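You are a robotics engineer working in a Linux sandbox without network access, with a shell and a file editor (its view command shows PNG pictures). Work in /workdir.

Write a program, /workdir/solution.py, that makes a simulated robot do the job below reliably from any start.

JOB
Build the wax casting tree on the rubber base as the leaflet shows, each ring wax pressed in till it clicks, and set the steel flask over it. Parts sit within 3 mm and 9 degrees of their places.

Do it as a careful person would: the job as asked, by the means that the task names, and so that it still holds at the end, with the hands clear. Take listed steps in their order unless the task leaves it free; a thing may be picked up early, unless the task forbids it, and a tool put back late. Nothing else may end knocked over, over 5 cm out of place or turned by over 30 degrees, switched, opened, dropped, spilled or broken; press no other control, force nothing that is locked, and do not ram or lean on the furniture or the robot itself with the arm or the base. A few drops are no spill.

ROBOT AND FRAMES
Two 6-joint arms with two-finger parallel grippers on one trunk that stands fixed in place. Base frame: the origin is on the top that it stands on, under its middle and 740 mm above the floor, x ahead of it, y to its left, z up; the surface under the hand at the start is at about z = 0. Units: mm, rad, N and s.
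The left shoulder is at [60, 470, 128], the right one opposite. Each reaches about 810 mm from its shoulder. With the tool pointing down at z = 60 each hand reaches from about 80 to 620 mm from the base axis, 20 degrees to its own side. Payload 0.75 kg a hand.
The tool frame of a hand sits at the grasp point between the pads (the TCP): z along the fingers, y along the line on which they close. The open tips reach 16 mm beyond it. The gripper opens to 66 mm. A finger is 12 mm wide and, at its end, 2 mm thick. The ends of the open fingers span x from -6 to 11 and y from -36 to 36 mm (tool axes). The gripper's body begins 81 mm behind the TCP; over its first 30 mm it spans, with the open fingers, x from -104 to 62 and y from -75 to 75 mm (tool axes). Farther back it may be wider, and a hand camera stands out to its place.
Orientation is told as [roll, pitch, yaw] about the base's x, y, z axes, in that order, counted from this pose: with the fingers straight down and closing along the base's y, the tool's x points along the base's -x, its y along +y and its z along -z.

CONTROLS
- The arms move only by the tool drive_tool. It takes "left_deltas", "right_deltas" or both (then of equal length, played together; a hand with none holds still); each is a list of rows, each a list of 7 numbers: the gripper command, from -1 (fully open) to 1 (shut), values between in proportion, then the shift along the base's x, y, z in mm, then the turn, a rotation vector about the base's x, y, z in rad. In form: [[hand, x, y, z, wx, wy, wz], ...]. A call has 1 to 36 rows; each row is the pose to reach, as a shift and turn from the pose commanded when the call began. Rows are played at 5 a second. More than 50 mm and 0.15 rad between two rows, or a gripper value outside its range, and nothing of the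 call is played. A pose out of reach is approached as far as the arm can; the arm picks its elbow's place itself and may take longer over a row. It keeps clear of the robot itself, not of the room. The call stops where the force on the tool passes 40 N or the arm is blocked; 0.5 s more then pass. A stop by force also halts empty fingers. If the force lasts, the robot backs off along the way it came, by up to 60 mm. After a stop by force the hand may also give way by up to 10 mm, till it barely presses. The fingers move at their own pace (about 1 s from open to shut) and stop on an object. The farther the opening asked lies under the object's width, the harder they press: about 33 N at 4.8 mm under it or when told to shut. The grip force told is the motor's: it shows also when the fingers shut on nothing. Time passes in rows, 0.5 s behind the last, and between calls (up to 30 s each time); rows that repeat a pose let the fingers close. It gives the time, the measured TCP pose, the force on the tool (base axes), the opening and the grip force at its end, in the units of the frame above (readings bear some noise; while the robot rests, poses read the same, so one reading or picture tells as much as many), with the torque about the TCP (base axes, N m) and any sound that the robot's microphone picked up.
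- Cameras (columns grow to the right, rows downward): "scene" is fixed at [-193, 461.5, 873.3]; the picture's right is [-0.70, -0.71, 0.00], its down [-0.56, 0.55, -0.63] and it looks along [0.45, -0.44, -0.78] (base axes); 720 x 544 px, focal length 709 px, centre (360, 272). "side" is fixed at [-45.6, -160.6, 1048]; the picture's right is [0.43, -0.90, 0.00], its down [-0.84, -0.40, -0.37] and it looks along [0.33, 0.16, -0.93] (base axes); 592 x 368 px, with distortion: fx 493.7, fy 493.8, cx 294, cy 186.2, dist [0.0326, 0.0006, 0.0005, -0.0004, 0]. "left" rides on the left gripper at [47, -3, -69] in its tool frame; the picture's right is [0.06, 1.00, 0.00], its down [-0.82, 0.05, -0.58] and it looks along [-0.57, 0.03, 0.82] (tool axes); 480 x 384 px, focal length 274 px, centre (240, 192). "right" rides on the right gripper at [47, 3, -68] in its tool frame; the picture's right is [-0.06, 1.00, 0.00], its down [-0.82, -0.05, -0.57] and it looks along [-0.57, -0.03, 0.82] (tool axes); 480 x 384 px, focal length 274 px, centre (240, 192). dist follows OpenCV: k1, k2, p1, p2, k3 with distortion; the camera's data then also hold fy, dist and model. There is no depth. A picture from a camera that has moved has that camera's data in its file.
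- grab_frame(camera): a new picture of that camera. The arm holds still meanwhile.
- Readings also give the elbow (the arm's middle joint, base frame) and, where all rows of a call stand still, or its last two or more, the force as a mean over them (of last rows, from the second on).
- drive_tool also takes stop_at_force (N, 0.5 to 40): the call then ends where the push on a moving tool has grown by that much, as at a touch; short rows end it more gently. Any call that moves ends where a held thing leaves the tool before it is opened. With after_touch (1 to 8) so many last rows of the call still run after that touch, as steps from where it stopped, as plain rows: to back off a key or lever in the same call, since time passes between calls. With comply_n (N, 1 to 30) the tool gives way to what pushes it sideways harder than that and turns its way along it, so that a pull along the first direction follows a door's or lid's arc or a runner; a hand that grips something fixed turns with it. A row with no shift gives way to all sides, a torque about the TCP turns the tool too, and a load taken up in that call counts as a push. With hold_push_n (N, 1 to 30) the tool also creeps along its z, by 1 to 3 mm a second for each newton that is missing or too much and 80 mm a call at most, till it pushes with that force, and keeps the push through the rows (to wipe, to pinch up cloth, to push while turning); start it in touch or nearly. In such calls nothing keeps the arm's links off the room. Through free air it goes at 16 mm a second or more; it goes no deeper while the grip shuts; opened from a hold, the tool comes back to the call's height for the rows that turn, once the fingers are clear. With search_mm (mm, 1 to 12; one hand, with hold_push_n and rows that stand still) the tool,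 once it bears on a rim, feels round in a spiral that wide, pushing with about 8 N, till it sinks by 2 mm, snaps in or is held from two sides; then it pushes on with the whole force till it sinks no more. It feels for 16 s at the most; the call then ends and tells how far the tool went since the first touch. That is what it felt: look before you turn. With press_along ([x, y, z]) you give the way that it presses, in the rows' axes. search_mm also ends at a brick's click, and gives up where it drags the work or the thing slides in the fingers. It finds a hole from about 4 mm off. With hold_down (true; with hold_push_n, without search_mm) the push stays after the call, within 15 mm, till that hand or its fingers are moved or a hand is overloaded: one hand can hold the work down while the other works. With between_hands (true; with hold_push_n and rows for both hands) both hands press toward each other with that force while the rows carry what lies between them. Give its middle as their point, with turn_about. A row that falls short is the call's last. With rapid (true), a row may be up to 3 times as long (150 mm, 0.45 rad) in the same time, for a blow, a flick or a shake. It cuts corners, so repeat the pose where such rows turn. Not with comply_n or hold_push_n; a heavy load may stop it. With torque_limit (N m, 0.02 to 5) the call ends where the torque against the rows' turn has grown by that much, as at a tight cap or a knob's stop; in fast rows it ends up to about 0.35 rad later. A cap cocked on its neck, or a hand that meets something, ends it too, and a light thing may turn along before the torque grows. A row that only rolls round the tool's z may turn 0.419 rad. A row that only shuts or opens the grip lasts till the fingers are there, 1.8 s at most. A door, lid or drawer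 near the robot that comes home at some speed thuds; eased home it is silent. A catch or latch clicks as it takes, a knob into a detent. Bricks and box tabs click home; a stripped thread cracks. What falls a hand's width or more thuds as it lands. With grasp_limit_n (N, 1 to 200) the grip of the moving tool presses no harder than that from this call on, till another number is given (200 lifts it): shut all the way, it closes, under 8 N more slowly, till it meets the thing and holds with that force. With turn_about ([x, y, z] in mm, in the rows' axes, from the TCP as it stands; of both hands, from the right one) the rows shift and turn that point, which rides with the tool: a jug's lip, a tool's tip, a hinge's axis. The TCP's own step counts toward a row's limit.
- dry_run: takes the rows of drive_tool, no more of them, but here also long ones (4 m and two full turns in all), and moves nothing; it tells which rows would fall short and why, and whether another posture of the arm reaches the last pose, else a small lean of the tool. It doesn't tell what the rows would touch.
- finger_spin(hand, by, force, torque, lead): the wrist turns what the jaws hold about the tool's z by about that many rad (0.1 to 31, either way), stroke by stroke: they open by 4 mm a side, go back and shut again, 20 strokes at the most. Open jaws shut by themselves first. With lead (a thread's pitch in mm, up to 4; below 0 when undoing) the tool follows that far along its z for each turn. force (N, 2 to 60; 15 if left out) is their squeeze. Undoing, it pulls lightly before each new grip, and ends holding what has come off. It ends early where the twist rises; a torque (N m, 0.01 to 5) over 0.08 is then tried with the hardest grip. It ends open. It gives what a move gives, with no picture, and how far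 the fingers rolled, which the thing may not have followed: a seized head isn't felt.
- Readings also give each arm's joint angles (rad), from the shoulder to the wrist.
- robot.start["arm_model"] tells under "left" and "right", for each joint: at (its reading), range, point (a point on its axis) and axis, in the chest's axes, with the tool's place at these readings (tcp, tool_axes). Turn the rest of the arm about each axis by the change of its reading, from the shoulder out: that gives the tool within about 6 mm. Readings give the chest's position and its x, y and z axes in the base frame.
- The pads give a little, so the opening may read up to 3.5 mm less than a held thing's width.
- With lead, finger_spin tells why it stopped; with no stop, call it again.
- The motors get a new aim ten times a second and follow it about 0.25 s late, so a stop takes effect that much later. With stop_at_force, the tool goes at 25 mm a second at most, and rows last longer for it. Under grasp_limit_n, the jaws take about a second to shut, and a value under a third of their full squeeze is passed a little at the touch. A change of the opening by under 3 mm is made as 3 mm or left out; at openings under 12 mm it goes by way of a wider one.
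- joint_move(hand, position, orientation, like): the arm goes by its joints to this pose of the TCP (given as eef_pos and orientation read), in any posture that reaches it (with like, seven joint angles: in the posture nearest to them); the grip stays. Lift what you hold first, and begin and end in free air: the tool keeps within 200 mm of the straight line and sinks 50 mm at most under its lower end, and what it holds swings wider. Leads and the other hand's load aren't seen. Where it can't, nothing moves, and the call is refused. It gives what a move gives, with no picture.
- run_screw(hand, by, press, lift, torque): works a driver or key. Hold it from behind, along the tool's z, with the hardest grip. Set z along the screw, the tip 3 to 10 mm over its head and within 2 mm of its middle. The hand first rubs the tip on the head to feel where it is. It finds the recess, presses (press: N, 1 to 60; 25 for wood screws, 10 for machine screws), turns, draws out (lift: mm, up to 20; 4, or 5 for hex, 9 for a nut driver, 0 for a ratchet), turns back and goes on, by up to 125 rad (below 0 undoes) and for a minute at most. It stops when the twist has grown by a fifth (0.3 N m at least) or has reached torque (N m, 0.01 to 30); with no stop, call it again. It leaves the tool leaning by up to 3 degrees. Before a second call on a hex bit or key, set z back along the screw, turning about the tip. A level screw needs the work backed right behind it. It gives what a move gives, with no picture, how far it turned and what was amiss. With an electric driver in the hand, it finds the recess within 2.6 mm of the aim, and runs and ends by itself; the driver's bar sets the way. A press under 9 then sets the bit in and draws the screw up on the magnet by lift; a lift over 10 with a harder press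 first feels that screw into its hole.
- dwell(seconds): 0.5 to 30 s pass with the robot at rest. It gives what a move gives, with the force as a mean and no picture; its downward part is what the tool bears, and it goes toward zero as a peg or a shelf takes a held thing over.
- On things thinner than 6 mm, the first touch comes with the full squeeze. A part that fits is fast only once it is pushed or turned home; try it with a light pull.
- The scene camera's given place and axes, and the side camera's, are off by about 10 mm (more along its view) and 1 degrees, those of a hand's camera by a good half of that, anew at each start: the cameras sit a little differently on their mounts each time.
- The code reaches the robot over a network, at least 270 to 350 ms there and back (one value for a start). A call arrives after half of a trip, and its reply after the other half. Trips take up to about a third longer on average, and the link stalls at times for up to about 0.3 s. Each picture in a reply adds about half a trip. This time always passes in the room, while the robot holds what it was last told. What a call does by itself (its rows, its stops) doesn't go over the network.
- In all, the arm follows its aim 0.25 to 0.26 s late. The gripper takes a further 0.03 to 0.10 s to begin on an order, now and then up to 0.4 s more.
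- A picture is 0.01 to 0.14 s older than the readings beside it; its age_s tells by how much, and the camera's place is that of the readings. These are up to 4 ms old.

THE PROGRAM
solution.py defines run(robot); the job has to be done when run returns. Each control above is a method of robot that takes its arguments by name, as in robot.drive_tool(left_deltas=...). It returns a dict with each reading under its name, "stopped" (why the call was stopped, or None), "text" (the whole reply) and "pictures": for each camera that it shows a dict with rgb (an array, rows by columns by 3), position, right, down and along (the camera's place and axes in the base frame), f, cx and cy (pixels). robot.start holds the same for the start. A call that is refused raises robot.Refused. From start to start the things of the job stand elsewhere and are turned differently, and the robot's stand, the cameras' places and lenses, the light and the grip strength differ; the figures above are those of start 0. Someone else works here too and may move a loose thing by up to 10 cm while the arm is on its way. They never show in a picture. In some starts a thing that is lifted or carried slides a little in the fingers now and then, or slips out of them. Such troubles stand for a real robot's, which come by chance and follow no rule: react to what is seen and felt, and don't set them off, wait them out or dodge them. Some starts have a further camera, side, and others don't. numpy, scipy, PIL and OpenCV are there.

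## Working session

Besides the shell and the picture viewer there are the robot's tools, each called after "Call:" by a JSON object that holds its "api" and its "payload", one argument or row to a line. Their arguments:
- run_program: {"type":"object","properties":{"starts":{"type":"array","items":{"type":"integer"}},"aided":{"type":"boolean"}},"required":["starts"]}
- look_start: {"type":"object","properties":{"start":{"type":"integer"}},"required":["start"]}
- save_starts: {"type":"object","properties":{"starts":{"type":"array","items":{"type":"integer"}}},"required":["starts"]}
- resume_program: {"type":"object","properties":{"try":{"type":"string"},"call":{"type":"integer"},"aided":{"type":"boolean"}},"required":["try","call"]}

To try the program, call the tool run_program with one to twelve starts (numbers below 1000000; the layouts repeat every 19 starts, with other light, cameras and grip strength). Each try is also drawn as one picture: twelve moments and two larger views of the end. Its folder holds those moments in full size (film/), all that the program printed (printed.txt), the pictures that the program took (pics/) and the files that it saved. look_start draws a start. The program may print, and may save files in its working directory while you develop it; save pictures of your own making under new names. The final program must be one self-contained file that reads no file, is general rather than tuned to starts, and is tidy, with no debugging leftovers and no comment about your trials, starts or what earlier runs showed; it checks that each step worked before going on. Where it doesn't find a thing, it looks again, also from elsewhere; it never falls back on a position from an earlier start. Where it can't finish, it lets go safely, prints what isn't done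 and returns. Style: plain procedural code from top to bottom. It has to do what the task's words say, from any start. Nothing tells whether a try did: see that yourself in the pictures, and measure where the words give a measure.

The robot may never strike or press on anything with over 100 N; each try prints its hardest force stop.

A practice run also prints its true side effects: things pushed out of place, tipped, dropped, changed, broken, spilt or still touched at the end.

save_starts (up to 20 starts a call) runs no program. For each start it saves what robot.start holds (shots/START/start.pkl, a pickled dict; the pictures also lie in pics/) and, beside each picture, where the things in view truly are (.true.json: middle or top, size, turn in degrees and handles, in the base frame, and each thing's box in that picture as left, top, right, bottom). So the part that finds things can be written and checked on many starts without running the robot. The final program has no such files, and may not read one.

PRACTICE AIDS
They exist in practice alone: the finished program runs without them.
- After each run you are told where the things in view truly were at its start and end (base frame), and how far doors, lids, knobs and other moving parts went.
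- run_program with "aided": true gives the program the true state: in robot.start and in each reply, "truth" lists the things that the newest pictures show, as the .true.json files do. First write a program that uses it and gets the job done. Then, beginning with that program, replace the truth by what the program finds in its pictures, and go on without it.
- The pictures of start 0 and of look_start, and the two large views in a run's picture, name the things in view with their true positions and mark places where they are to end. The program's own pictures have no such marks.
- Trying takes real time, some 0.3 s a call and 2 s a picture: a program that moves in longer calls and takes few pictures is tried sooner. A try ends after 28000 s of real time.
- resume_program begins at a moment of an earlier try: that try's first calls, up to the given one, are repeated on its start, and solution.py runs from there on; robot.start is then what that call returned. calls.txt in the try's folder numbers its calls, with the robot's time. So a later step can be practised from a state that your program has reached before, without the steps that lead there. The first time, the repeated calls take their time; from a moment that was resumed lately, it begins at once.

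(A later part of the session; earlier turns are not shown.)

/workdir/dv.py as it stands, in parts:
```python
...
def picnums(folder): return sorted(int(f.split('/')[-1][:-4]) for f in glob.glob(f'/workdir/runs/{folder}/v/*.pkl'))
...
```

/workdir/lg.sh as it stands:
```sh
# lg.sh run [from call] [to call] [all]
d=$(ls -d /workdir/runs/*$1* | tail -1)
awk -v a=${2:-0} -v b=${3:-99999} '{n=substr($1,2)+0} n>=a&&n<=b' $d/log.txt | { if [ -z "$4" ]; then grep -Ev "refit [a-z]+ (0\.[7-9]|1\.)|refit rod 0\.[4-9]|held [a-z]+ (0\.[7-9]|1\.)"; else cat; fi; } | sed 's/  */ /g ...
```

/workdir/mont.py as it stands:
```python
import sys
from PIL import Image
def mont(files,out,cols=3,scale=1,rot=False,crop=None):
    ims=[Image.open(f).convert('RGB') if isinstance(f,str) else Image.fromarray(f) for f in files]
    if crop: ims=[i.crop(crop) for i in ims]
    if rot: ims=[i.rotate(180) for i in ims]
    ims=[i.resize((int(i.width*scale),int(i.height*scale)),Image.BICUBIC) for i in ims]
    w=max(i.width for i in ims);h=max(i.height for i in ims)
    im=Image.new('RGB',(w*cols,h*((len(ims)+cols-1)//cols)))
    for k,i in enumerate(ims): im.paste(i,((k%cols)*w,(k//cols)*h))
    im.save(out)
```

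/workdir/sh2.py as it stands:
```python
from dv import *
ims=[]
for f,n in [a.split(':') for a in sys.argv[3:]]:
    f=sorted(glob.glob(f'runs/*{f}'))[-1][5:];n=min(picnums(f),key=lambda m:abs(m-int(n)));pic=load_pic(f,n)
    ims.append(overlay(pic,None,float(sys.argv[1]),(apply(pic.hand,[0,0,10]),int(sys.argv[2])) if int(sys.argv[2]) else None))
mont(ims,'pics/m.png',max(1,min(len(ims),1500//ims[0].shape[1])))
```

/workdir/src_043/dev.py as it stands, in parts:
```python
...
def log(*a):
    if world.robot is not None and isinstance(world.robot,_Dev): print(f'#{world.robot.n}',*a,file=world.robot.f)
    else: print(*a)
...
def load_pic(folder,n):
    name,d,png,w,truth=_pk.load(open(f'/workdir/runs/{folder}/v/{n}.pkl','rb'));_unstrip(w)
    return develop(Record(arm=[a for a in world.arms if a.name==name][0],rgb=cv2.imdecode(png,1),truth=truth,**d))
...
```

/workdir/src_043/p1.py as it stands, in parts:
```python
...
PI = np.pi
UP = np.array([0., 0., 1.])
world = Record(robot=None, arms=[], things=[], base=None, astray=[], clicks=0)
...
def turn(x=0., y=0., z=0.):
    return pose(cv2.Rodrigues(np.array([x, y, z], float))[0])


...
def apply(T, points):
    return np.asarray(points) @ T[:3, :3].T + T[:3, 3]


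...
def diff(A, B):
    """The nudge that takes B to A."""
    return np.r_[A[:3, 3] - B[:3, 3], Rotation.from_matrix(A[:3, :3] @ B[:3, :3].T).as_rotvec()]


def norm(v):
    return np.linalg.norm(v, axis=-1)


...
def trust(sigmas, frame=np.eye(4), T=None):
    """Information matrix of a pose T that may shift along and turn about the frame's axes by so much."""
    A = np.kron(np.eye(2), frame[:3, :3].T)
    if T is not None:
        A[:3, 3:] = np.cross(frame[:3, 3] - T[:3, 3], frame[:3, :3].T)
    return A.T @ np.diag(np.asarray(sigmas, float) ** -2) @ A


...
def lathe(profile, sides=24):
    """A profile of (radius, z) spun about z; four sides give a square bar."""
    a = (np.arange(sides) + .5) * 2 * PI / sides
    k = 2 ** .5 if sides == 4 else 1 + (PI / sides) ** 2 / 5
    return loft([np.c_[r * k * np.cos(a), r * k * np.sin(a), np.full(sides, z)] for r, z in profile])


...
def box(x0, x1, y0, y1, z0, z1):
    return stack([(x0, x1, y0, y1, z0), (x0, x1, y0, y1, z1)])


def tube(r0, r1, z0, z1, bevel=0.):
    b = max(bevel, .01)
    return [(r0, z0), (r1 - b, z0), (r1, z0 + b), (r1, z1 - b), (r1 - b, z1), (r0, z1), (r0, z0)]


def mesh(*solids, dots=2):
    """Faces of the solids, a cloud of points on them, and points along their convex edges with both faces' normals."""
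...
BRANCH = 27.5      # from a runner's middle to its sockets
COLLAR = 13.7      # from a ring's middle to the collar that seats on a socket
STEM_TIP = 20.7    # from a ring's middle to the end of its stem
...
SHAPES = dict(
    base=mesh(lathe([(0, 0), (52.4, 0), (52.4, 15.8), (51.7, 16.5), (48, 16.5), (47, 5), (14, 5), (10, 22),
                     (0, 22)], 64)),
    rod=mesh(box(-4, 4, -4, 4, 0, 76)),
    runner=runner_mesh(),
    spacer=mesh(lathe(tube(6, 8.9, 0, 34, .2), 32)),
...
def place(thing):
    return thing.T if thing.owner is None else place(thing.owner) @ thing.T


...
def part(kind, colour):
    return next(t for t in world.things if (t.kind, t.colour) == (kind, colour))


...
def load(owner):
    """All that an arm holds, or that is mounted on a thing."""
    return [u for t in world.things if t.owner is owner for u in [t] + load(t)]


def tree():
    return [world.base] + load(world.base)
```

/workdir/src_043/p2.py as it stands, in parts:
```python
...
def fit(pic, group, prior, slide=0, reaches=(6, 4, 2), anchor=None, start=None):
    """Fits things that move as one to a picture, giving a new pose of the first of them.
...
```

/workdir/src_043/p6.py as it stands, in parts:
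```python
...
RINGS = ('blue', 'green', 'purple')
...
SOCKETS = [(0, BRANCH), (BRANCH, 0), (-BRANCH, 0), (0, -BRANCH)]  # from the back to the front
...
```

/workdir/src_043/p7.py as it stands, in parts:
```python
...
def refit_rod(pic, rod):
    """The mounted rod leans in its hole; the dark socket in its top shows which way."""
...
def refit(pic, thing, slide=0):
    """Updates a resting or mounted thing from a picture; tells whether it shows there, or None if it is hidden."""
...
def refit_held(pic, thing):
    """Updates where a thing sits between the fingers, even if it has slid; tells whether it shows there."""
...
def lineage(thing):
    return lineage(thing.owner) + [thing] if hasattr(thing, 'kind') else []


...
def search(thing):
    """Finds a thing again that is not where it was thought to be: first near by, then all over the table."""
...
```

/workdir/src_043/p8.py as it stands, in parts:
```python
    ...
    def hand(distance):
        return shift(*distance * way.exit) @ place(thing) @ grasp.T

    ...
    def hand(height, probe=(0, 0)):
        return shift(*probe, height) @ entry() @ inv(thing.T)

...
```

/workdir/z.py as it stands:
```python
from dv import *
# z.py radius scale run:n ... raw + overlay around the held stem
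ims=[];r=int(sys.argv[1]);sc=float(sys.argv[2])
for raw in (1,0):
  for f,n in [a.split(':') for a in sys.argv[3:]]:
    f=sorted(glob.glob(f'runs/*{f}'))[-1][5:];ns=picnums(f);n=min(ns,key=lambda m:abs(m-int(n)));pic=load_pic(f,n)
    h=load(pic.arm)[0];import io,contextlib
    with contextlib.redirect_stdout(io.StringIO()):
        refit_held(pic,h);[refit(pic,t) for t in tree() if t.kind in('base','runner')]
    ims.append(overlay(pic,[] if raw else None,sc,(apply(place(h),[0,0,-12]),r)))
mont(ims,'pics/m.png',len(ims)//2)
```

View /workdir/pics/m.png

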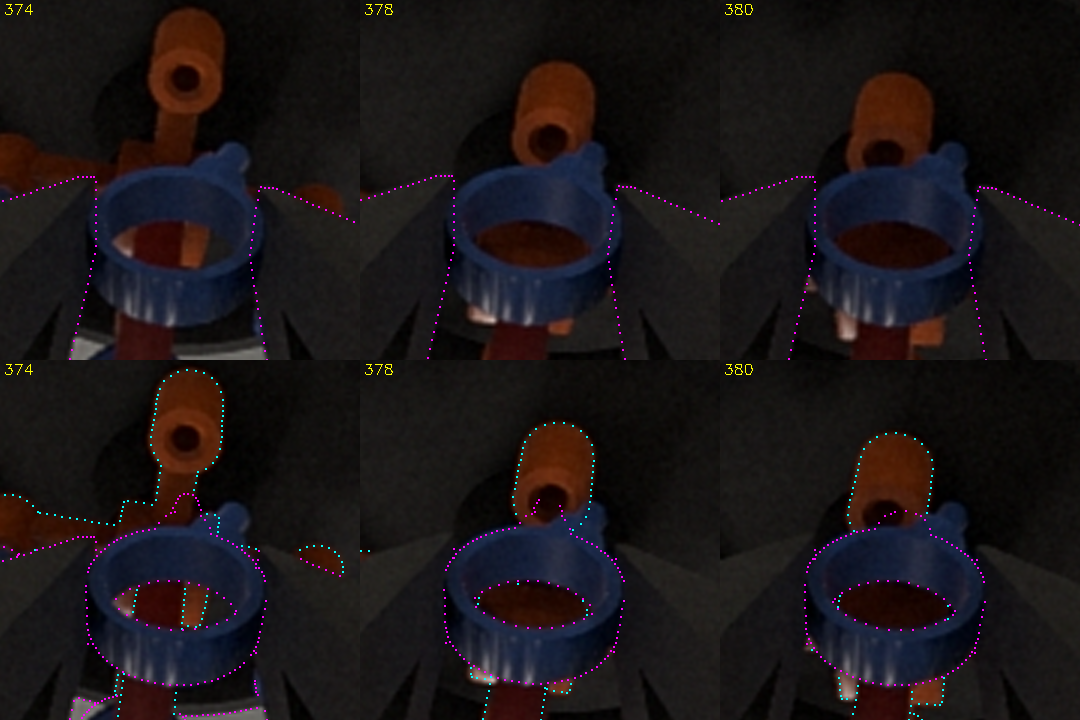

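```bash
cd /workdir && cat > pe.sh <<'E'
# pe.sh run from to : compact pecks
./lg.sh $1 $2 $3 all | grep -E "PECK|PLAN|SETB|SLID$|gripped|FOUND" | python3 -c "
import sys,re
o=''
for l in sys.stdin:
    w=l.replace('[',' ').replace(']',' ').split()
    if w[1]=='PECK' and 'tip' in w: o+=('\n'+w[0] if w[4]=='3.4' and float(w[3])<1.3 else '')+' |%s,%s: %.0f %.0f z%.1f %s'%(w[3],w[4],float(w[6]),float(w[7]),float(w[8]),w[9])+(' L'+w[11] if int(w[11])>4 else '')
    elif w[1]=='PECK': o+='\n'+w[0]+' '+w[2][:3]+' '+' '.join('%.1f'%float(x) for x in w[3:8])
    else: o+='\n'+l.strip().replace(' [0. 0. 1.]','')
print(o)"
E
chmod +x pe.sh; ./pe.sh 043_start53 100 290; ./pe.sh 043_start46 280 470
```

```text
#102 run 0.4 -0.4 -4.5 0.3 0.5
#112 run -0.6 1.5 -6.6 0.7 0.8
#121 PLAN blue left 12 None [352.04 -73.45 47.65] 7.2 [-0.48 0. -0.88]
#131 gripped blue 6.6 18.6 [-1.46 -0.42 -1.87 -0.19 -0.13 -0.1 ]
#141 |1.2,3.4: -0 -1 z-1.8 t4 |2.4,3.4: 0 -1 z-1.8 t5 |3.6,3.4: 0 -1 z-1.9 t3 |3.6,5.4: 0 -1 z-2.6 t6
#156 |1.2,3.4: 0 -1 z-2.7 t6 |2.4,3.4: 1 -1 z-4.0 t-1 |2.4,4.7: 2 -1 z-2.4 t-0 |2.4,6.7: 1 -1 z-6.9 t-0
#165 PLAN blue left 24 None [324.11 -102.02 47.03] 7.2 [-0.48 0. -0.88]
#176 gripped blue 6.6 12.0 [0.28 0.51 0.04 -0.04 -0.01 0.03]
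#186 |1.2,3.4: 0 -0 z-2.8 t-0 |1.2,5.4: 1 -0 z-3.2 t2
#190 SLID |1.2,7.4: 1 -0 z-5.5 t0
#193 PLAN blue left 11 None [319.65 -45.26 47. ] 7.2 [-0.48 0. -0.88]
#203 gripped blue 6.6 18.2 [-0.31 -0.9 -0.95 -0.09 -0.04 -0.14]
#214 |1.2,3.4: -1 -0 z-5.0 t1
#217 PLAN blue left 16 None [294.49 -76.31 46.77] 7.2 [0.48 0. -0.88]
#227 gripped blue 6.6 17.2 [0.35 0.79 1.68 -0.1 -0.06 -0.28]
#237 |1.2,3.4: -1 1 z-1.4 t7 |2.4,3.4: -1 1 z-1.3 t7 |3.6,3.4: 0 3 z-1.5 t2 |3.6,5.4: -1 3 z-1.2 t11
#249 |1.2,3.4: -1 1 z-1.4 t7 |2.4,3.4: -1 1 z-1.3 t8 |3.6,3.4: -0 2 z-1.3 t7
#260 |1.2,3.4: -1 3 z-1.5 t7 |2.4,3.4: -0 3 z-1.3 t6 |3.6,3.4: 2 5 z-1.4 t0
#270 |1.2,3.4: -1 2 z-1.4 t7 |2.4,3.4: 3 2 z0.8 t0 |2.4,5.4: 0 2 z-1.4 t14 |3.6,4.8: 1 2 z-1.7 t0 |3.6,6.8: 0 3 z-1.4 t10
#286 |1.2,3.4: 1 1 z-2.3 t0 |1.2,5.4: 1 -0 z-6.0 t-0

#283 gripped runner 22.7 21.2 [-0.33 0.5 0.17 -0.21 -0.06 -0.09]
#297 run 0.2 -0.1 -7.0 0.0 0.6
#305 PLAN green left 22 lying [380. 240. 4.5] 21.3 [-0. -1. -0.]
#316 gripped green 21.1 6.4 [0.36 0.4 0.3 -0.21 -0.05 0. ]
#326 PLAN green left 17 None [129.32 -65.37 97.88] 21.3 [-0. -0.81 -0.58]
#335 gripped green 21.3 5.9 [0.35 -1.07 0.66 0.22 -0.09 -0.05]
#345 |0.5,3.4: 2 -1 z-2.5 t3 |0.5,5.4: 1 -1 z-2.6 t4 |1.7,4.8: 1 -1 z-2.5 t5 |2.9,4.8: 1 -1 z-2.5 t3 |2.9,6.8: 1 -1 z-2.4 t6
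#359 |0.5,3.4: -0 -1 z-2.5 t2 |0.5,5.4: -0 -1 z-2.7 t3 |0.5,7.4: -0 -1 z-2.6 t7 |1.7,4.8: -0 -1 z-2.4 t6 |2.9,4.8: -0 -1 z-3.0 t2 |2.9,6.8: -0 -1 z-2.8 t4
#375 |0.5,3.4: -1 -2 z-2.6 t1 |0.5,5.4: -1 -2 z-2.8 t3 |0.5,7.4: -1 -2 z-2.7 t7 |1.7,4.8: -1 -2 z-2.9 t2 |1.7,6.8: -1 -2 z-3.0 t3
#389 |0.5,3.4: 1 -1 z-2.5 t1 |0.5,5.4: 1 -2 z-2.6 t5 |1.7,4.8: 1 -1 z-2.8 t3 |2.9,4.8: 1 -2 z-2.9 t3 |2.9,6.8: 1 -2 z-3.0 t3
#405 |0.5,3.4: 1 0 z-3.5 t-1 |0.5,5.2: 0 1 z-4.8 t-1
#410 PLAN green right 23 lying [280. 40. 4.5] 21.3 [0. -1. 0.]
#420 gripped green 21.1 6.1 [-1.63 -0.84 -0.75 0.03 -0.13 -0.01]
#431 PLAN green left 18 None [115. -25.79 96.65] 21.3 [-0. -0.81 -0.58]
#441 gripped green 21.3 5.8 [0.28 -1.41 1.06 0.63 0.48 -0.01]
#454 |0.5,3.4: 0 -0 z-3.8 t0 |0.5,4.9: -0 1 z-5.2 t-1
#459 PLAN green right 23 lying [260. 20. 4.5] 21.3 [-0. -1. -0.]
#463 SETBACK the green ring does not show where it was
#467 FOUND green lying [297.47 -55.68 4.5 ]
#467 PLAN green right 23 lying [260. 20. 4.5] 21.3 [-0. -1. -0.]
```

```bash
cd /workdir && ./py z.py 55 2.8 043_start53:235 043_start53:237 043_start53:288 043_start46:345 043_start46:407; ./lg.sh 043_start53 221 237 all | grep -Ev "refit (rod|rack)"; ./lg.sh 043_start53 283 291 all | grep -Ev "refit (rod|rack)"
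```

```text
#222 refit blue 0.97 215 [-0.18 0.58 -0.04 0.15 0. -0.33] [-0.04 0.14 -0.01 -0.33]
#224 refit blue 0.97 204 [-0.61 0.07 0.06 0.05 -0. -0.47] [0.06 0.19 -0.01 -0.47]
#227 gripped blue 6.6 17.2 [0.35 0.79 1.68 -0.1 -0.06 -0.28]
#230 held blue 0.95 239 [-0.26 -0.01 -0.25 -0.43 -0.51 1.62]
#230 CHECKPOINT picked real 500s sim 437s
#232 held blue 0.95 239 [-0.24 -0.02 -0.2 -0.4 0.21 1.66]
#232 refit base 1.00 242 [0.49 0.57 1.13 -0.14 0.03 0. ] [-0.07 0.03 -0.04 0. ]
#232 refit runner 0.95 385 [-0.31 -0.13 0.12 1.34 0.16 -0. ] [0.43 0.16 0.11 -0. ]
#234 held blue 0.90 242 [-0.24 -0.07 -0.24 -0.08 1.46 1.65]
#234 refit base 1.00 329 [-0.15 -0.57 -0.28 0.08 -0.06 0. ] [-0.35 0.11 -0.1 0. ]
#234 refit runner 0.93 457 [-0.04 0.15 -0.2 -0.62 -0.16 0.07] [0.24 -0.46 -0.05 0.07]
#234 PEEK [0. 0. 0.]
#237 held blue 0.93 232 [-0.07 -0.06 -0.42 0.18 0.16 1.44]
#237 refit base 1.00 381 [-0.11 0.34 0.13 -0. -0.05 0. ] [0.13 0.11 -0.15 0. ]
#237 refit runner 0.92 445 [0.68 0.08 0.86 0.84 -6.75 1.15] [1.1 0.39 -6.81 1.12]
#237 PECK blue 1.2 3.4 tip [-1.02 1.19 -1.39] t7 lean 1 [0.96 -3.68]
#286 held blue 0.96 229 [-0.22 -0.21 -0.41 1.19 0.28 0.49]
#286 refit base 1.00 380 [-0.07 0.18 0.38 0.03 -0.06 0. ] [0.38 0.1 -0.2 0. ]
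#286 refit runner 0.94 437 [0.11 -0. 0.03 -0.19 -0.18 0. ] [0.2 -0.26 -0.08 0. ]
#286 PECK blue 1.2 3.4 tip [0.72 1.19 -2.32] t0 lean 0 [1.08 -2.07]
#288 held blue 0.95 228 [-0.15 -0.23 -0.48 1.33 0.55 0.48]
#288 refit base 0.99 376 [-0.02 0.1 -0.2 0.03 0.02 0. ] [-0.2 0.12 -0.18 0. ]
#288 refit runner 0.93 430 [0.27 0.16 -0.21 0.34 0.26 -0.66] [-0.01 0.08 0.19 -0.66]
#288 PECK blue 1.2 5.4 tip [1.33 -0.23 -6. ] t-0 lean 1 [0.05 -6.07]
#291 refit base 0.99 211 [-0.01 0.18 -0.72 -0.11 0.21 0. ] [-0.98 0.01 0.03 0. ]
#291 refit runner 0.93 338 [0.05 -0.51 0.41 -0.47 -0.03 -0.41] [0.41 -0.39 0.16 -0.41]
#291 refit blue 0.97 215 [-0.03 -0.59 0.3 0.59 0.1 0.04] [0.3 0.59 0.1 0.04]
#291 CHECKPOINT mounted real 622s sim 526s
```

View /workdir/pics/m.png

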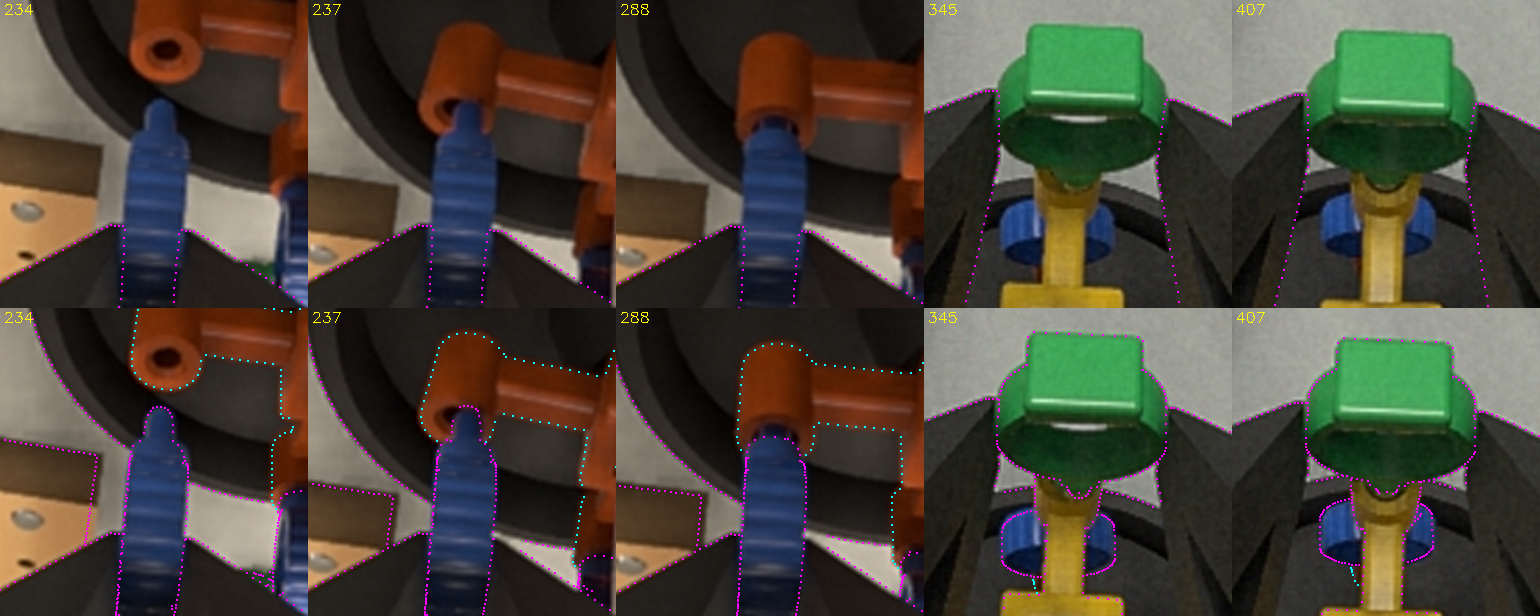

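```bash
cd /workdir && cat > t29.py <<'E'
from dv import *
import io,contextlib,re,collections
R=collections.defaultdict(list)
for d in sorted(sum((glob.glob(f'runs/{r}_*') for r in sys.argv[1:]),[])):
    last=None
    for l in open(d+'/log.txt'):
        w=l.split()
        if len(w)<3: continue
        if w[1]=='PECK': last=(int(w[0][1:]),w[2])
        if w[1]=='SETBACK': last=None
        if w[2]=='mounted' and last and last[1] in('blue','green'):
            pic=load_pic(d[5:],last[0]);h=load(pic.arm)[0];run_=part('runner','orange' if h.kind=='blue' else 'yellow')
            with contextlib.redirect_stdout(io.StringIO()):
                refit_held(pic,h);[refit(pic,t) for t in lineage(run_)]
            tip=apply(place(h),-STEM_TIP*UP);M=min((apply(place(run_),[*s,12]) for s in SOCKETS),key=lambda m:norm(m-tip))
            v=tip-pic.T[:3,3];a=np.r_[v[:2],0]/norm(v[:2]);e=tip-M;out=(M-place(run_)[:3,3])*[1,1,0]/BRANCH
            R[h.kind,round(h.width/14),round(np.degrees(np.arctan2(-v[2],norm(v[:2])))/14)*14].append((e@a,e@np.cross(UP,a),e[2],e@out,d[6:8]+d[14:]))
for k in sorted(R):
    A=np.array([r[:4] for r in R[k]]);print(k,len(A),'mean away,across,z,out',A.mean(0),'sd',A.std(0));
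    if k[0]=='blue': print('   ',' '.join(f'{r[4]}:{r[0]:.1f}' for r in R[k]))
E
./py t29.py 041 043
```

```text
('blue', 0, 42) 19 mean away,across,z,out [-0.16 -0.03 -5.75  0.27] sd [0.67 0.32 0.5  0.5 ]
    4125:-0.8 4125:-0.0 4128:-1.0 413:-0.2 4130:-0.6 4130:-1.1 4131:-0.1 4131:0.4 4344:-0.5 4347:-0.0 4349:-0.3 4349:-1.0 4350:0.4 4350:0.5 4350:-0.2 4353:0.7 4353:0.6 4353:-1.1 4353:1.3
('blue', 0, 56) 2 mean away,across,z,out [-0.1  -0.55 -5.43 -0.23] sd [0.21 0.13 0.07 0.05]
    413:-0.3 4346:0.1
('blue', 0, 70) 3 mean away,across,z,out [ 0.21 -0.08 -5.25 -0.35] sd [0.53 0.5  0.72 0.41]
    4341:0.2 4346:0.9 4347:-0.4
('blue', 0, 84) 3 mean away,across,z,out [ 0.02  0.21 -5.13  0.25] sd [0.73 0.62 0.5  0.66]
    4341:0.2 4344:0.8 4349:-0.9
('blue', 1, 14) 6 mean away,across,z,out [ 1.22 -0.25 -5.73 -0.29] sd [0.91 0.25 0.33 0.39]
    4133:2.1 4135:-0.4 4135:1.5 4135:1.0 4136:2.3 4136:0.9
('blue', 1, 28) 8 mean away,across,z,out [ 1.55  0.31 -5.24 -0.89] sd [0.45 0.82 1.74 1.01]
    4125:1.8 4130:0.7 4131:1.8 4133:1.0 4133:1.9 4133:1.8 4136:2.0 4352:1.4
('blue', 1, 42) 3 mean away,across,z,out [ 1.76  0.02 -5.57 -0.85] sd [0.26 0.3  1.33 1.57]
    4136:1.8 4355:2.0 4355:1.4
('blue', 1, 56) 15 mean away,across,z,out [ 0.69  0.07 -5.23 -0.55] sd [0.38 0.22 0.79 0.56]
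    4125:0.8 4128:0.5 413:0.6 413:0.4 4130:0.7 4131:0.4 4341:0.9 4341:0.9 4344:0.6 4346:-0.2 4346:0.7 4347:0.9 4349:1.3 4350:0.6 4354:1.4
('blue', 1, 70) 9 mean away,across,z,out [ 0.39  0.21 -5.82 -0.29] sd [0.27 0.72 0.93 0.77]
    4344:0.6 4352:0.3 4352:0.3 4352:0.4 4354:1.0 4354:-0.1 4354:0.4 4355:0.3 4355:0.2
('blue', 1, 84) 1 mean away,across,z,out [ 0.32  1.51 -1.75 -1.63] sd [0. 0. 0. 0.]
    4355:0.3
('green', 1, 56) 1 mean away,across,z,out [ 0.79 -0.46 -4.31  0.4 ] sd [0. 0. 0. 0.]
('green', 1, 70) 25 mean away,across,z,out [ 0.8  -0.09 -5.29 -0.08] sd [0.33 0.35 0.77 0.65]
('green', 1, 84) 2 mean away,across,z,out [ 1.18 -0.54 -5.95 -0.71] sd [0.38 0.13 0.94 0.92]
('green', 2, 70) 8 mean away,across,z,out [ 0.77  0.16 -4.88 -0.58] sd [0.43 0.51 0.63 0.71]
```

```bash
cd /workdir && python3 -c "
import json
for t in json.load(open('shots/0/pics/000_scene.true.json'))['things']: print(t['name'],t.get('size'))" | sort -u; cat > t30.py <<'E'
from dv import *
import io,contextlib,re,collections,pickle
C=[]
for d in sorted(glob.glob('runs/04[13]_*')):
    last=None
    for l in open(d+'/log.txt'):
        w=l.split()
        if len(w)<3: continue
        if w[1]=='PECK': last=(int(w[0][1:]),w[2])
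        if w[1]=='SETBACK': last=None
        if w[2]=='mounted' and last and last[1] in('blue','green'): C.append((d[5:],last[0]))
def rm(r0,r1,w,b,*head):
    band = apply(turn(x=PI / 2), lathe(tube(r0,r1,-w,w,b), 40))
    stem = lathe([(0, -STEM_TIP), (1.5, -STEM_TIP), (2, 2.5 - STEM_TIP), (2, -COLLAR), (3.6, -COLLAR),(3.6, -11.7), (2.6, -11.7), (2.6, -10.2), (0, -10.2)], 16)
    return mesh(band, stem, *head)
for dims in eval(sys.argv[1]):
    SHAPES['blue']=rm(*dims);SHAPES['green']=rm(*dims,box(-6.5, 6.5, -4.9, 4.9, 8.7, 12));R=collections.defaultdict(list)
    for f,n in C:
        pic=load_pic(f,n);h=load(pic.arm)[0];run_=part('runner','orange' if h.kind=='blue' else 'yellow')
        with contextlib.redirect_stdout(io.StringIO()) as s:
            refit_held(pic,h);[refit(pic,t) for t in lineage(run_)]
        sc=float(re.search(r'held \w+ (\S+)',s.getvalue())[1])
        tip=apply(place(h),-STEM_TIP*UP);M=min((apply(place(run_),[*s,12]) for s in SOCKETS),key=lambda m:norm(m-tip))
        v=tip-pic.T[:3,3];a=np.r_[v[:2],0]/norm(v[:2]);e=tip-M
        R[h.kind,h.width>12,-v[2]>1.2*norm(v[:2])].append((e@a,e[2],sc*10,57*place(h)[:3,2]@a,diff(place(h),pic.hand@h.gripped)[:3]@v/norm(v),run_.T[2,3]-run_.seat[2,3],world.base.T[2,3]))
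    print(dims)
    for k in sorted(R): A=np.array(R[k]);print('  ',k[0],int(k[1]),int(k[2]),len(A),A.mean(0),'sd %.2f'%A[:,0].std())
E
(./py t30.py "[(8.5,10.52,3.55,.5),(8.4,10.52,3.55,.5)]" > /tmp/a.txt & ./py t30.py "[(8.4,10.4,3.5,.5),(8.45,10.45,3.5,.7)]" > /tmp/b.txt; wait); cat /tmp/a.txt /tmp/b.txt
```

```text
blue ring wax [22.0, 8.0, 31.0]
casting leaflet [420.0, 193.0, 265.0]
green ring wax [22.0, 10.0, 32.0]
orange wax runner [66.0, 66.0, 12.0]
purple ring wax [22.0, 14.0, 36.0]
red sprue rod [8.0, 8.0, 76.0]
red wax spacer [18.0, 18.0, 34.0]
rubber sprue base [105.0, 105.0, 22.0]
steel casting flask [90.0, 90.0, 120.0]
yellow wax runner [66.0, 66.0, 12.0]
(8.5, 10.52, 3.55, 0.5)
   blue 0 0 19 [-0.16 -5.75  9.17  1.61 -0.23  0.26 -0.42] sd 0.67
   blue 0 1 8 [ 0.06 -5.25  9.01  0.11  0.01  0.36  0.7 ] sd 0.57
   blue 1 0 17 [ 1.47 -5.47  8.64 -0.01  0.07 -0.2  -0.22] sd 0.66
   blue 1 1 25 [ 0.57 -5.3   9.31  0.69  0.07  0.45 -0.19] sd 0.37
   green 1 1 36 [ 0.82 -5.21  8.48 -0.06 -0.38  0.36 -0.21] sd 0.36
(8.4, 10.52, 3.55, 0.5)
   blue 0 0 19 [-0.15 -5.75  9.03  1.61 -0.24  0.26 -0.42] sd 0.66
   blue 0 1 8 [ 0.09 -5.25  9.01  0.04  0.    0.36  0.7 ] sd 0.54
   blue 1 0 17 [ 1.18 -5.45  8.55  0.5  -0.04 -0.2  -0.22] sd 0.62
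   blue 1 1 25 [ 0.5  -5.18  9.36  0.93  0.07  0.44 -0.19] sd 0.36
   green 1 1 36 [ 0.81 -5.21  8.46 -0.05 -0.37  0.36 -0.21] sd 0.36
(8.4, 10.4, 3.5, 0.5)
   blue 0 0 19 [-0.22 -5.64  9.08  1.65 -0.36  0.26 -0.42] sd 0.67
   blue 0 1 8 [-0.09 -5.01  8.99  0.2  -0.24  0.34  0.7 ] sd 0.45
   blue 1 0 17 [ 0.97 -5.36  8.71  0.13 -0.39 -0.2  -0.22] sd 0.54
   blue 1 1 25 [ 0.27 -4.9   9.34  0.99 -0.24  0.44 -0.19] sd 0.33
   green 1 1 36 [ 0.67 -5.13  7.77  0.13 -0.42  0.36 -0.21] sd 0.46
(8.45, 10.45, 3.5, 0.7)
   blue 0 0 19 [-0.14 -5.66  9.07  1.34 -0.37  0.26 -0.42] sd 0.61
   blue 0 1 8 [-0.1  -5.04  8.95  0.16 -0.22  0.34  0.7 ] sd 0.42
   blue 1 0 17 [ 1.1  -5.37  8.72 -0.08 -0.33 -0.2  -0.22] sd 0.56
   blue 1 1 25 [ 0.21 -4.95  9.24  1.02 -0.32  0.45 -0.19] sd 0.32
   green 1 1 36 [ 0.49 -5.01  7.8   0.29 -0.41  0.36 -0.21] sd 0.48
```

```bash
cd /workdir && ./pe.sh 043_start46 600 1310 | awk '/ pur /{printf "%s %s %s z%s L%s,%s; ",$1,$3,$4,$5,$6,$7;next}{print}' | cut -c1-700; grep -h "PECK purple" runs/043_start{41,44,49,50,52,53}/log.txt | sed 's/  */ /g' | cut -d] -f1
```

```text
#601 PLAN purple left 31 lying [340. 280. 5.4] 21.3 [-0.13 -0.95 -0.3 ]
#613 gripped purple 20.2 5.9 [-0.87 -1.95 1.66 0.38 -0.31 0.38]
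#622 PLAN purple left 21 None [138.65 -38.28 98.02] 21.3 [-0. -0.81 -0.58]
#633 gripped purple 21.3 5.8 [0.57 2.08 0.97 -0.42 0.25 -0.12]
#648 -0.0 -0.8 z-4.2 L-0.5,-0.3; #660 0.0 -1.4 z-3.8 L-0.5,-0.3; #670 0.1 -0.4 z-4.3 L-0.0,0.6; #679 -0.1 -0.5 z-4.5 L0.1,-0.2; #691 -0.1 -0.7 z-4.4 L0.2,0.1; #703 -0.1 -0.1 z-4.1 L-0.2,0.1; #712 -0.4 -0.8 z-4.3 L0.7,0.3; #722 0.3 -1.0 z-4.0 L0.1,-0.0; #731 0.8 -0.1 z-4.2 L0.6,0.1; #741 0.7 -0.0 z-4.1 L0.5,-0.1; #750 -0.7 0.9 z-4.1 L0.5,0.1; #758 -0.7 0.3 z-4.3 L0.5,-0.1; #767 -0.5 -2.7 z1.5 L-1.5,-0.0; #775 0.0 -2.7 z1.4 L-1.0,-0.0; #783 1.1 -3.3 z1.4 L-0.8,-0.7; #784 SETBACK the purple ring does not go in
#792 PLAN purple right 28 lying [280. 20. 5.4] 21.3 [0. -1. 0.]
#804 gripped purple 21.3 5.5 [0.82 -4.28 1.07 0.26 0.33 0.33]
#813 PLAN purple left 21 None [140.83 -38.69 95.79] 21.3 [-0. -0.81 -0.58]
#826 gripped purple 21.3 6.1 [0.87 -0.96 1.82 0.22 0.52 0.34]
#838 0.6 -1.7 z1.3 L0.1,-0.8; #847 0.0 -1.1 z-3.7 L0.5,-0.5; #856 0.4 -1.1 z-4.2 L1.1,-0.2; #866 -0.5 -0.4 z-3.9 L0.4,-0.2; #877 -0.3 -0.4 z-3.9 L1.0,-0.3; #888 -0.2 0.3 z-3.7 L0.4,-0.1; #899 -0.8 -0.8 z-3.5 L0.5,-0.5; #908 -0.0 -0.6 z-3.9 L0.3,-0.4; #919 0.5 0.3 z-4.3 L0.8,-0.5; #929 -0.1 1.0 z-4.5 L1.0,0.3; #937 0.0 0.4 z-3.7 L0.1,-0.3; #946 -0.8 -0.3 z-4.1 L0.2,0.3; #955 -1.0 -1.1 z-4.4 L1.0,0.1; #965 -0.6 -1.5 z-4.5 L1.2,0.1; #974 1.0 -1.2 z-4.1 L0.7,-0.0; #975 SETBACK the purple ring does not go in
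#984 PLAN purple left 21 None [139.5 -44.42 95.62] 21.3 [-0. -0.81 -0.58]
#995 gripped purple 21.3 6.1 [-0.64 -1.43 1.67 0.31 -0.26 0.02]
#1009 -0.3 0.1 z-4.5 L1.2,-0.9; #1019 1.1 -0.6 z-4.4 L0.7,-0.6; #1029 0.3 -0.5 z-4.1 L1.0,-0.3; #1037 -0.5 0.0 z-4.4 L2.1,-0.2; #1045 SLID
#1045 0.5 -0.1 z-3.9 L1.9,-0.3; #1055 0.8 -0.1 z-3.9 L3.1,-0.7; #1056 SETBACK the purple ring cannot be mounted the way that it is held
#1066 PLAN purple right 28 lying [40. -160. 5.4] 21.3 [0. -1. 0.]
#1078 gripped purple 21.3 6.2 [-0.3 -2.85 0.8 -0.03 0.18 0.33]
#1088 PLAN purple right 22 None [141.06 -39.69 96.29] 21.3 [-0. -0.61 -0.8 ]
#1099 gripped purple 21.3 5.3 [2.15 3.71 0.62 -0.68 0.58 0.21]
#1112 -0.1 0.2 z-5.1 L1.4,-0.7; #1115 SETBACK the purple ring does not show where it was
#1162 FOUND base upright [168.17 -28.75 0. ]
#1177 gripped purple 13.2 6.0 [-0.86 -0.08 -1.76 0.02 -0.32 -0.11]
#1183 SETBACK the purple ring does not show where it was
#1206 SETBACK a green ring does not show in its seat
#1229 FOUND green lying [197.92 176.13 4.5 ]
#1229 PLAN green left 30 lying [420. 240. 4.5] 21.3 [0. -1. -0.]
#1240 gripped green 19.7 5.7 [0.03 -4.2 0.37 0.54 -0.33 1.07]
#1249 PLAN green left 22 None [147.64 -4.79 94.42] 21.3 [-0. -0.61 -0.8 ]
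#1260 gripped green 21.1 6.0 [0.52 1.32 0.82 -0.25 0.34 -0.01]
#1271 |0.5,3.4: -2 -0 z-1.4 t-1 |0.5,5.4: -3 1 z-3.0 t-0 |0.5,7.4: -3 1 z-2.2 t10 |1.7,4.8: -3 1 z-2.1 t-1 |1.7,6.8: -4 2 z-3.0 t2
#1285 |0.5,3.4: -1 2 z-3.4 t-1 |0.5,5.3: 0 1 z-6.9 t-1
#1299 SETBACK the green ring does not show where it was
#611 PECK purple [ 0.16 1.21 -3.82 1.17 0.35 0.2 
#620 PECK purple [ 0.52 0.91 -3.71 0.96 0.19 0.17
#630 PECK purple [ 0.87 1.35 -3.65 0.9 0.04 0.15
#642 PECK purple [-0.25 2.63 -3.58 1.32 0.09 0.07
#651 PECK purple [ 0.17 0.31 -5.42 0.41 0.17 0.22
#618 PECK purple [ 0.57 -0.3 -5.12 -0.06 0.03 -0.2 
#643 PECK purple [ 0. 0.29 -4.96 -0.12 0.77 -0.51
#604 PECK purple [-0.51 0.09 -6.49 0.48 -0.3 0.37
#651 PECK purple [-0.18 0.6 -6.52 -0.77 0.15 0.25
#646 PECK purple [-0.21 -0.78 -6.26 0.58 1.12 0.62
```

```bash
cd /workdir && cat > t31.py <<'E'
# along-sight residual of clicked rings relative to their runner, with a free prior
from dv import *
import io,contextlib,collections
R=collections.defaultdict(list)
for d in sys.argv[1:]:
    f='043_start'+d
    ns=sorted({int(l.split()[0][1:]) for l in open(f'runs/{f}/log.txt') if 'ASKEW' in l or 'STRAIGHTEN' in l})
    for n in ns:
        if n not in picnums(f): continue
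        pic=load_pic(f,n)
        with contextlib.redirect_stdout(io.StringIO()):
            refit_rod(pic,part('rod','red'));[refit(pic,t) for t in tree()]
        def res(t,home_):
            v=place(t)[:3,3]-pic.T[:3,3];D=norm(v);r=fit(pic,[t],trust([9,9,9,.05,.05,.1]),0,(3,2,2))
            return (diff(r.T,home_)[:3]@v/D/D*100,r.score,D) if r.length>170 and r.score>.8 and D<135 else None
        for t in tree():
            if t.kind in RINGS and t.clicked or t.kind=='runner':
                r=res(t,place(t.owner)@t.seat)
                if r: R[t.colour].append(r)
for k in R: A=np.array(R[k]);print(k,len(A),'median % too far',np.median(A,0),'sd %.1f'%A[:,0].std())
E
(./py t31.py 41 44 49 50 > /tmp/a.txt & ./py t31.py 52 53 46 54 > /tmp/b.txt; wait); cat /tmp/a.txt /tmp/b.txt
```

```text
blue 3 median % too far [ -0.58   0.96 134.34] sd 0.5
green 63 median % too far [  0.58   0.92 115.97] sd 1.4
yellow 18 median % too far [ -0.91   0.91 122.14] sd 0.4
purple 2 median % too far [ -0.67   0.97 129.12] sd 0.6
orange 14 median % too far [ -0.99   0.92 121.52] sd 0.5
orange 14 median % too far [ -1.24   0.91 129.14] sd 0.6
yellow 18 median % too far [ -0.81   0.89 126.57] sd 0.7
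green 35 median % too far [ -0.19   0.93 118.56] sd 1.5
purple 5 median % too far [-0.41  0.96 92.52] sd 0.6
```

```bash
cd /workdir && ./lg.sh 043_start46 1099 1210 | grep -Ev "CHECK|refit rod" | cut -c1-100 | grep -Ev "refit \w+ 0\.00" | head -50; sed -n '/^#1108/,/^#1116/p;/^#1174/,/^#1184/p' runs/043_start46/replies.txt | sed "s/drive {'\w*_deltas'://" | cut -c1-120; ./py sh2.py .8 0 043_start46:1106 043_start46:1112 043_start46:1115 043_start46:1120 043_start46:1175 043_start46:1181 043_start46:1183 043_start46:1200
```

```text
#1099 gripped purple 21.3 5.3 [2.15 3.71 0.62 -0.68 0.58 0.21]
#1102 SEAT 0 17 1.53
#1107 refit base 0.42 148 [-1.47 -4.06 -0.69 -0.01 0.03 -0. ] [-0.12 0. -0. 0. ]
#1107 PEEK [0. 7.5 0. ]
#1112 PECK purple [-0.08 0.23 -5.14 1.37 -0.74 0.19] [-0.4 1.5 4.5]
#1115 refit base 0.13 222 [9.33 6.84 -0.39 -0.02 0.02 -0. ] [0.19 -0. -0.01 -0. ]
#1115 SETBACK the purple ring does not show where it was 
#1162 FOUND base upright [168.17 -28.75 0. ]
#1168 ASKEW? purple [-0.5 0.29 -0.21 1.07 -1.5 104.89] 104.88558039405996
#1177 gripped purple 13.2 6.0 [-0.86 -0.08 -1.76 0.02 -0.32 -0.11]
#1179 STRAIGHTEN [1.16 -0.8 -0. -0. 0. 75.34]
#1181 refit purple 0.58 198 [0.49 3.01 0.31 -0.73 -0.75 1.51] [0.31 -0.73 -0.75 1.51]
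#1181 STRAIGHTEN [0.79 1. -0. -0. 0. -1.33]
#1183 refit purple 0.52 197 [1.1 3.24 0.23 -0.23 -0.82 1.17] [0.23 -0.23 -0.82 1.17]
#1183 SETBACK the purple ring does not show where it was 
#1191 ASKEW? purple [0.07 0.72 -0.07 1.49 -0.42 0.35] 0.3519145232027956
#1195 PRESS [0.16 2.7 2.14 0.71 -0.03 -0.06] [1.7 6. 12.6] None
#1196 PRESS [-0.04 1.89 1.34 0.63 -0.03 0. ] [1.47 4.67 12.28] snap
#1199 ASKEW? purple [-0.09 1.74 -0.26 0.43 -0.4 -1.05] -1.0260450497974933
#1202 refit blue 0.62 96 [-0.13 -0.4 -0.03 0.07 -0.76 -0.74] [0.02 -0. 0.13 -0.73]
#1202 refit spacer 0.33 17 [0.29 0.14 -0.01 0.04 -0.1 -0. ] [-0. -0.01 0.01 0. ]
#1204 refit purple 0.67 136 [0.7 -2.61 1.03 0.81 0.19 -1.74] [0.81 -0.81 0.09 -1.78]
#1204 refit spacer 0.67 69 [0.58 0.64 0.06 -1.64 1.51 -0. ] [0.07 -1.69 1.62 0. ]
#1206 refit green 0.09 262 [-1.12 -0.43 -0.35 2.27 -2.68 0.21] [-0.38 0.37 -0.32 0.23]
#1206 refit spacer 0.61 65 [-0.7 -0.26 -0.07 0.45 -3.31 -0. ] [-0.01 -1.23 -1.69 -0. ]
#1206 SETBACK a green ring does not show in its seat 
#1108 t1985.5  4} [137.6, -58.9, 117.0] F[1.5, 9.8, -0.8] o21.1 g12.6 
#1109 t1987.0  3} [136.8, -58.4, 111.8] F[0.5, -0.8, 3.5] o21.1 g11.9 
#1110 t1989.0  6} [137.2, -58.3, 104.9] F[1.3, 1.5, 3.3] o21.1 g12.5 
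#1111 t1990.7  4} [136.8, -58.2, 102.7] F[-0.4, 1.5, 4.5] o21.1 g12.1 
#1113 t1993.1  2} [136.2, -57.7, 102.8] F[-0.5, 2.8, 0.1] o31.1 g0.1 {'heard': 'pop, thud'}
#1114 t1996.3  12} [135.7, -57.6, 138.8] F[0.3, 1.8, -5.7] o31.1 g0.0 
#1116 t1999.7  8} [136.2, -57.1, 167.4] F[0.6, 1.9, -6.8] o31.1 g0.0 
#1174 t2116.5  5} [169.8, -23.2, 121.2] F[2.5, 10.8, 1.0] o24.0 g0.0 
#1176 t2118.7  3} [169.2, -23.3, 116.8] F[0.0, 0.9, 2.9] o24.0 g0.0 
#1177 t2120.7  2, 'grasp_limit_n': 7} [169.0, -24.0, 115.2] F[-1.0, -6.8, 0.0] o13.2 g6.0 
#1178 t2121.9  2, 'grasp_limit_n': 12} [169.2, -23.3, 115.0] F[0.7, 5.6, 4.9] o13.2 g11.9 
#1180 t2128.4  24} [165.6, -24.4, 115.4] F[-2.5, -6.7, -0.9] o13.2 g11.3 
#1182 t2130.7  3} [166.0, -23.6, 115.5] F[-2.3, -9.8, -0.4] o13.2 g12.0 
#1184 t2132.9  2} [166.2, -23.3, 115.5] F[-1.7, -6.8, -0.2] o25.1 g0.1 
```

View /workdir/pics/m.png

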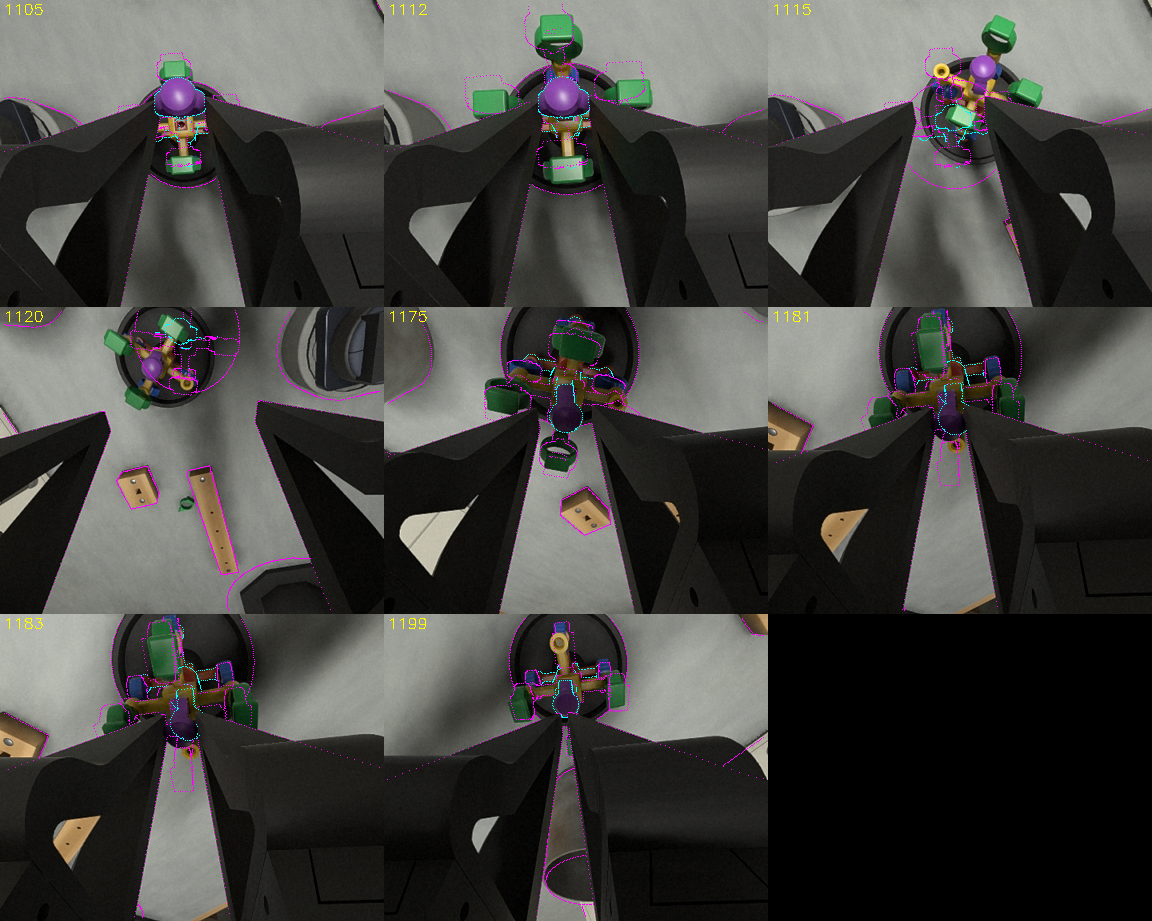

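```bash
cd /workdir && ./lg.sh 043_start54 670 760 | grep -E "PRESS|ASKEW|STRAI|SETB|gripped" | cut -c1-100 | head -40;  sed -n '/^#681/,/^#683/p' runs/043_start54/replies.txt | cut -c1-120; for d in runs/043_*; do echo ${d#*start} $(grep PRESS $d/log.txt | grep -v None | sed 's/.*\] \[ *[-0-9.]* *[-0-9.]* *//; s/snap/s/g; s/ //g'); done
```

```text
#679 ASKEW? green [-1.37 0.48 -0.12 0.89 -0.01 -3.71] -1.1587746724268393
#679 ASKEW? green [1.47 -0.09 0.03 -0.1 -0.44 -2.81] -0.24284550360100154
#683 PRESS [0.08 0.51 0.68 0.34 -0.18 0.35] [0.7 1.1 6.8] None
#684 PRESS [0.07 0.37 0.58 0.31 -0.15 -0.16] [1.95 1.41 10.56] None
#685 PRESS [-0.13 0.47 0.48 0.31 -0.15 -0.16] [0.88 1.12 14.2 ] None
#686 PRESS [-0.11 0.8 0.25 0.59 -0.05 0.18] [-2.95 -3.69 14.26] None
#687 PRESS [-0.55 1.16 0.5 0.69 0.17 0.2 ] [1.15 0.08 19.98] None
#688 PRESS [-0.52 1.57 0.01 0.79 0.1 0.19] [1.46 0.56 21.38] snap
#689 PRESS [-0.42 1.37 0.11 0.78 0.1 0.07] [4.12 3.12 26.78] None
#690 PRESS [-0.54 1.17 0.01 0.73 0.17 0.07] [4.66 2.55 29.74] None
#691 PRESS [-0.64 1.18 0.02 0.79 0.16 0.07] [4.25 2.91 32.94] None
#693 SETBACK a green ring did not click 
#696 ASKEW? green [-1.01 0.73 0. -0.89 0.45 -2.64] 0.4301675180304364
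#696 ASKEW? green [0.88 -0.47 -0.27 -1.13 1.29 -1.11] 1.971932569631198
#700 PRESS [0.94 1.02 0.37 0.19 -0.06 -0.15] [3.6 4.6 10. ] None
#701 PRESS [0.68 0.87 0.3 0.4 -0.15 -0.28] [4.8 4.49 14.28] None
#702 PRESS [0.58 0.88 0.3 0.4 -0.15 -0.17] [3.49 3.23 16.59] None
#703 PRESS [0.46 0.9 0.19 0.68 0.09 -0.33] [2.35 1.38 18.25] None
#704 PRESS [0.61 0.89 0.2 0.59 0.28 -0.43] [-4.19 -6.05 17.15] None
#705 PRESS [0.51 0.79 0.1 0.59 0.28 -0.43] [0.67 -0.66 22.64] None
#706 PRESS [0.51 0.89 0. 0.59 0.28 -0.43] [2.43 0.15 26.98] None
#707 PRESS [-0.14 1.06 -0.6 0.48 0.43 -0.54] [-0.42 -2.4 27.2 ] snap
#708 PRESS [-0.24 1.36 -0.7 0.48 0.43 -0.54] [-2.37 -6. 29.95] None
#709 PRESS [-0.44 1.43 -0.97 0.58 0.5 -0.14] [-1.58 -3.86 33.18] None
#711 SETBACK a green ring did not click 
#714 ASKEW? green [-1.57 0.63 -0.14 0.57 0.41 -4.37] -0.6965386410692725
#714 ASKEW? green [1.9 -0.59 -0.39 0.42 -0.07 -7.59] -3.9111321166837016
#724 gripped green 9.4 10.4 [-0. -0.06 0.74 0.11 0.11 0.21]
#726 STRAIGHTEN [-1.94 1.12 0. 0. 0. 6.5 ]
#728 STRAIGHTEN [1.5 0.5 0. 0. -0. -2.88]
#730 STRAIGHTEN [-0.1 0.44 0. 0. 0. 2.9 ]
#736 ASKEW? green [0.25 0.43 0.06 -0.72 0.12 0.97] 0.998382931212179
#736 ASKEW? green [-0.2 -0.07 -0.62 -0.81 1.77 1.43] 1.4834091581104507
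#741 PRESS [1.42 0.6 0.03 0.19 -0.25 -0.09] [0.5 1.7 9. ] None
#742 PRESS [1.64 0.66 -0.03 0.37 -0.21 -0.15] [0.09 -0.02 11.34] None
#743 PRESS [1.33 0.8 -0.19 0.49 -0.11 -0.26] [4.26 4.42 16.18] None
#744 PRESS [0.67 1.05 -0.26 0.52 0.12 -0.25] [-3.12 -3.63 15.57] None
#745 PRESS [0.63 0.99 -0.33 0.73 -0.03 -0.26] [4.52 4.47 22.33] None
#746 PRESS [0.19 0.77 -0.35 0.62 0.05 -0.32] [-1.07 -2.33 20.97] None
#747 PRESS [-0.29 0.48 -0.43 0.53 0.3 -0.42] [-3.34 -4.73 22.9 ] None
41 19.43]s 30.82]s 28.17]s,s 21.28]s 25.55]s 20.24]s 21.87]s 16.03]s
44 20.24]s 24.37]s 22.15]s 29.87]s 17.98]s,s 18.17]s 25.55]s 12.92]s
46 24.85]s,s 23.77]s 26.15]s 23.48]s 29.13]s 19.69]s 24.12]s 12.28]s 19.98]s
47
49 22.37]s 31.65]s 21.11]s 25.91]s 20.85]s,s 23.49]s,s 15.63]s
50 22.32]s,s 22.37]s 26.27]s 22.12]s 27.08]s 17.35]s 19.9]s 13.04]s
52 23.98]s 31.18]s 24.59]s,s 19.38]s 22.56]s 23.34]s,s 14.45]s
53 21.7]s 27.03]s 24.93]s,s 24.23]s,s 18.44]s,s 14.26]s
54 24.63]s,s 26.34]s,s 21.38]s 27.2]s
55 23.84]s,s 23.8]s 26.27]s
```

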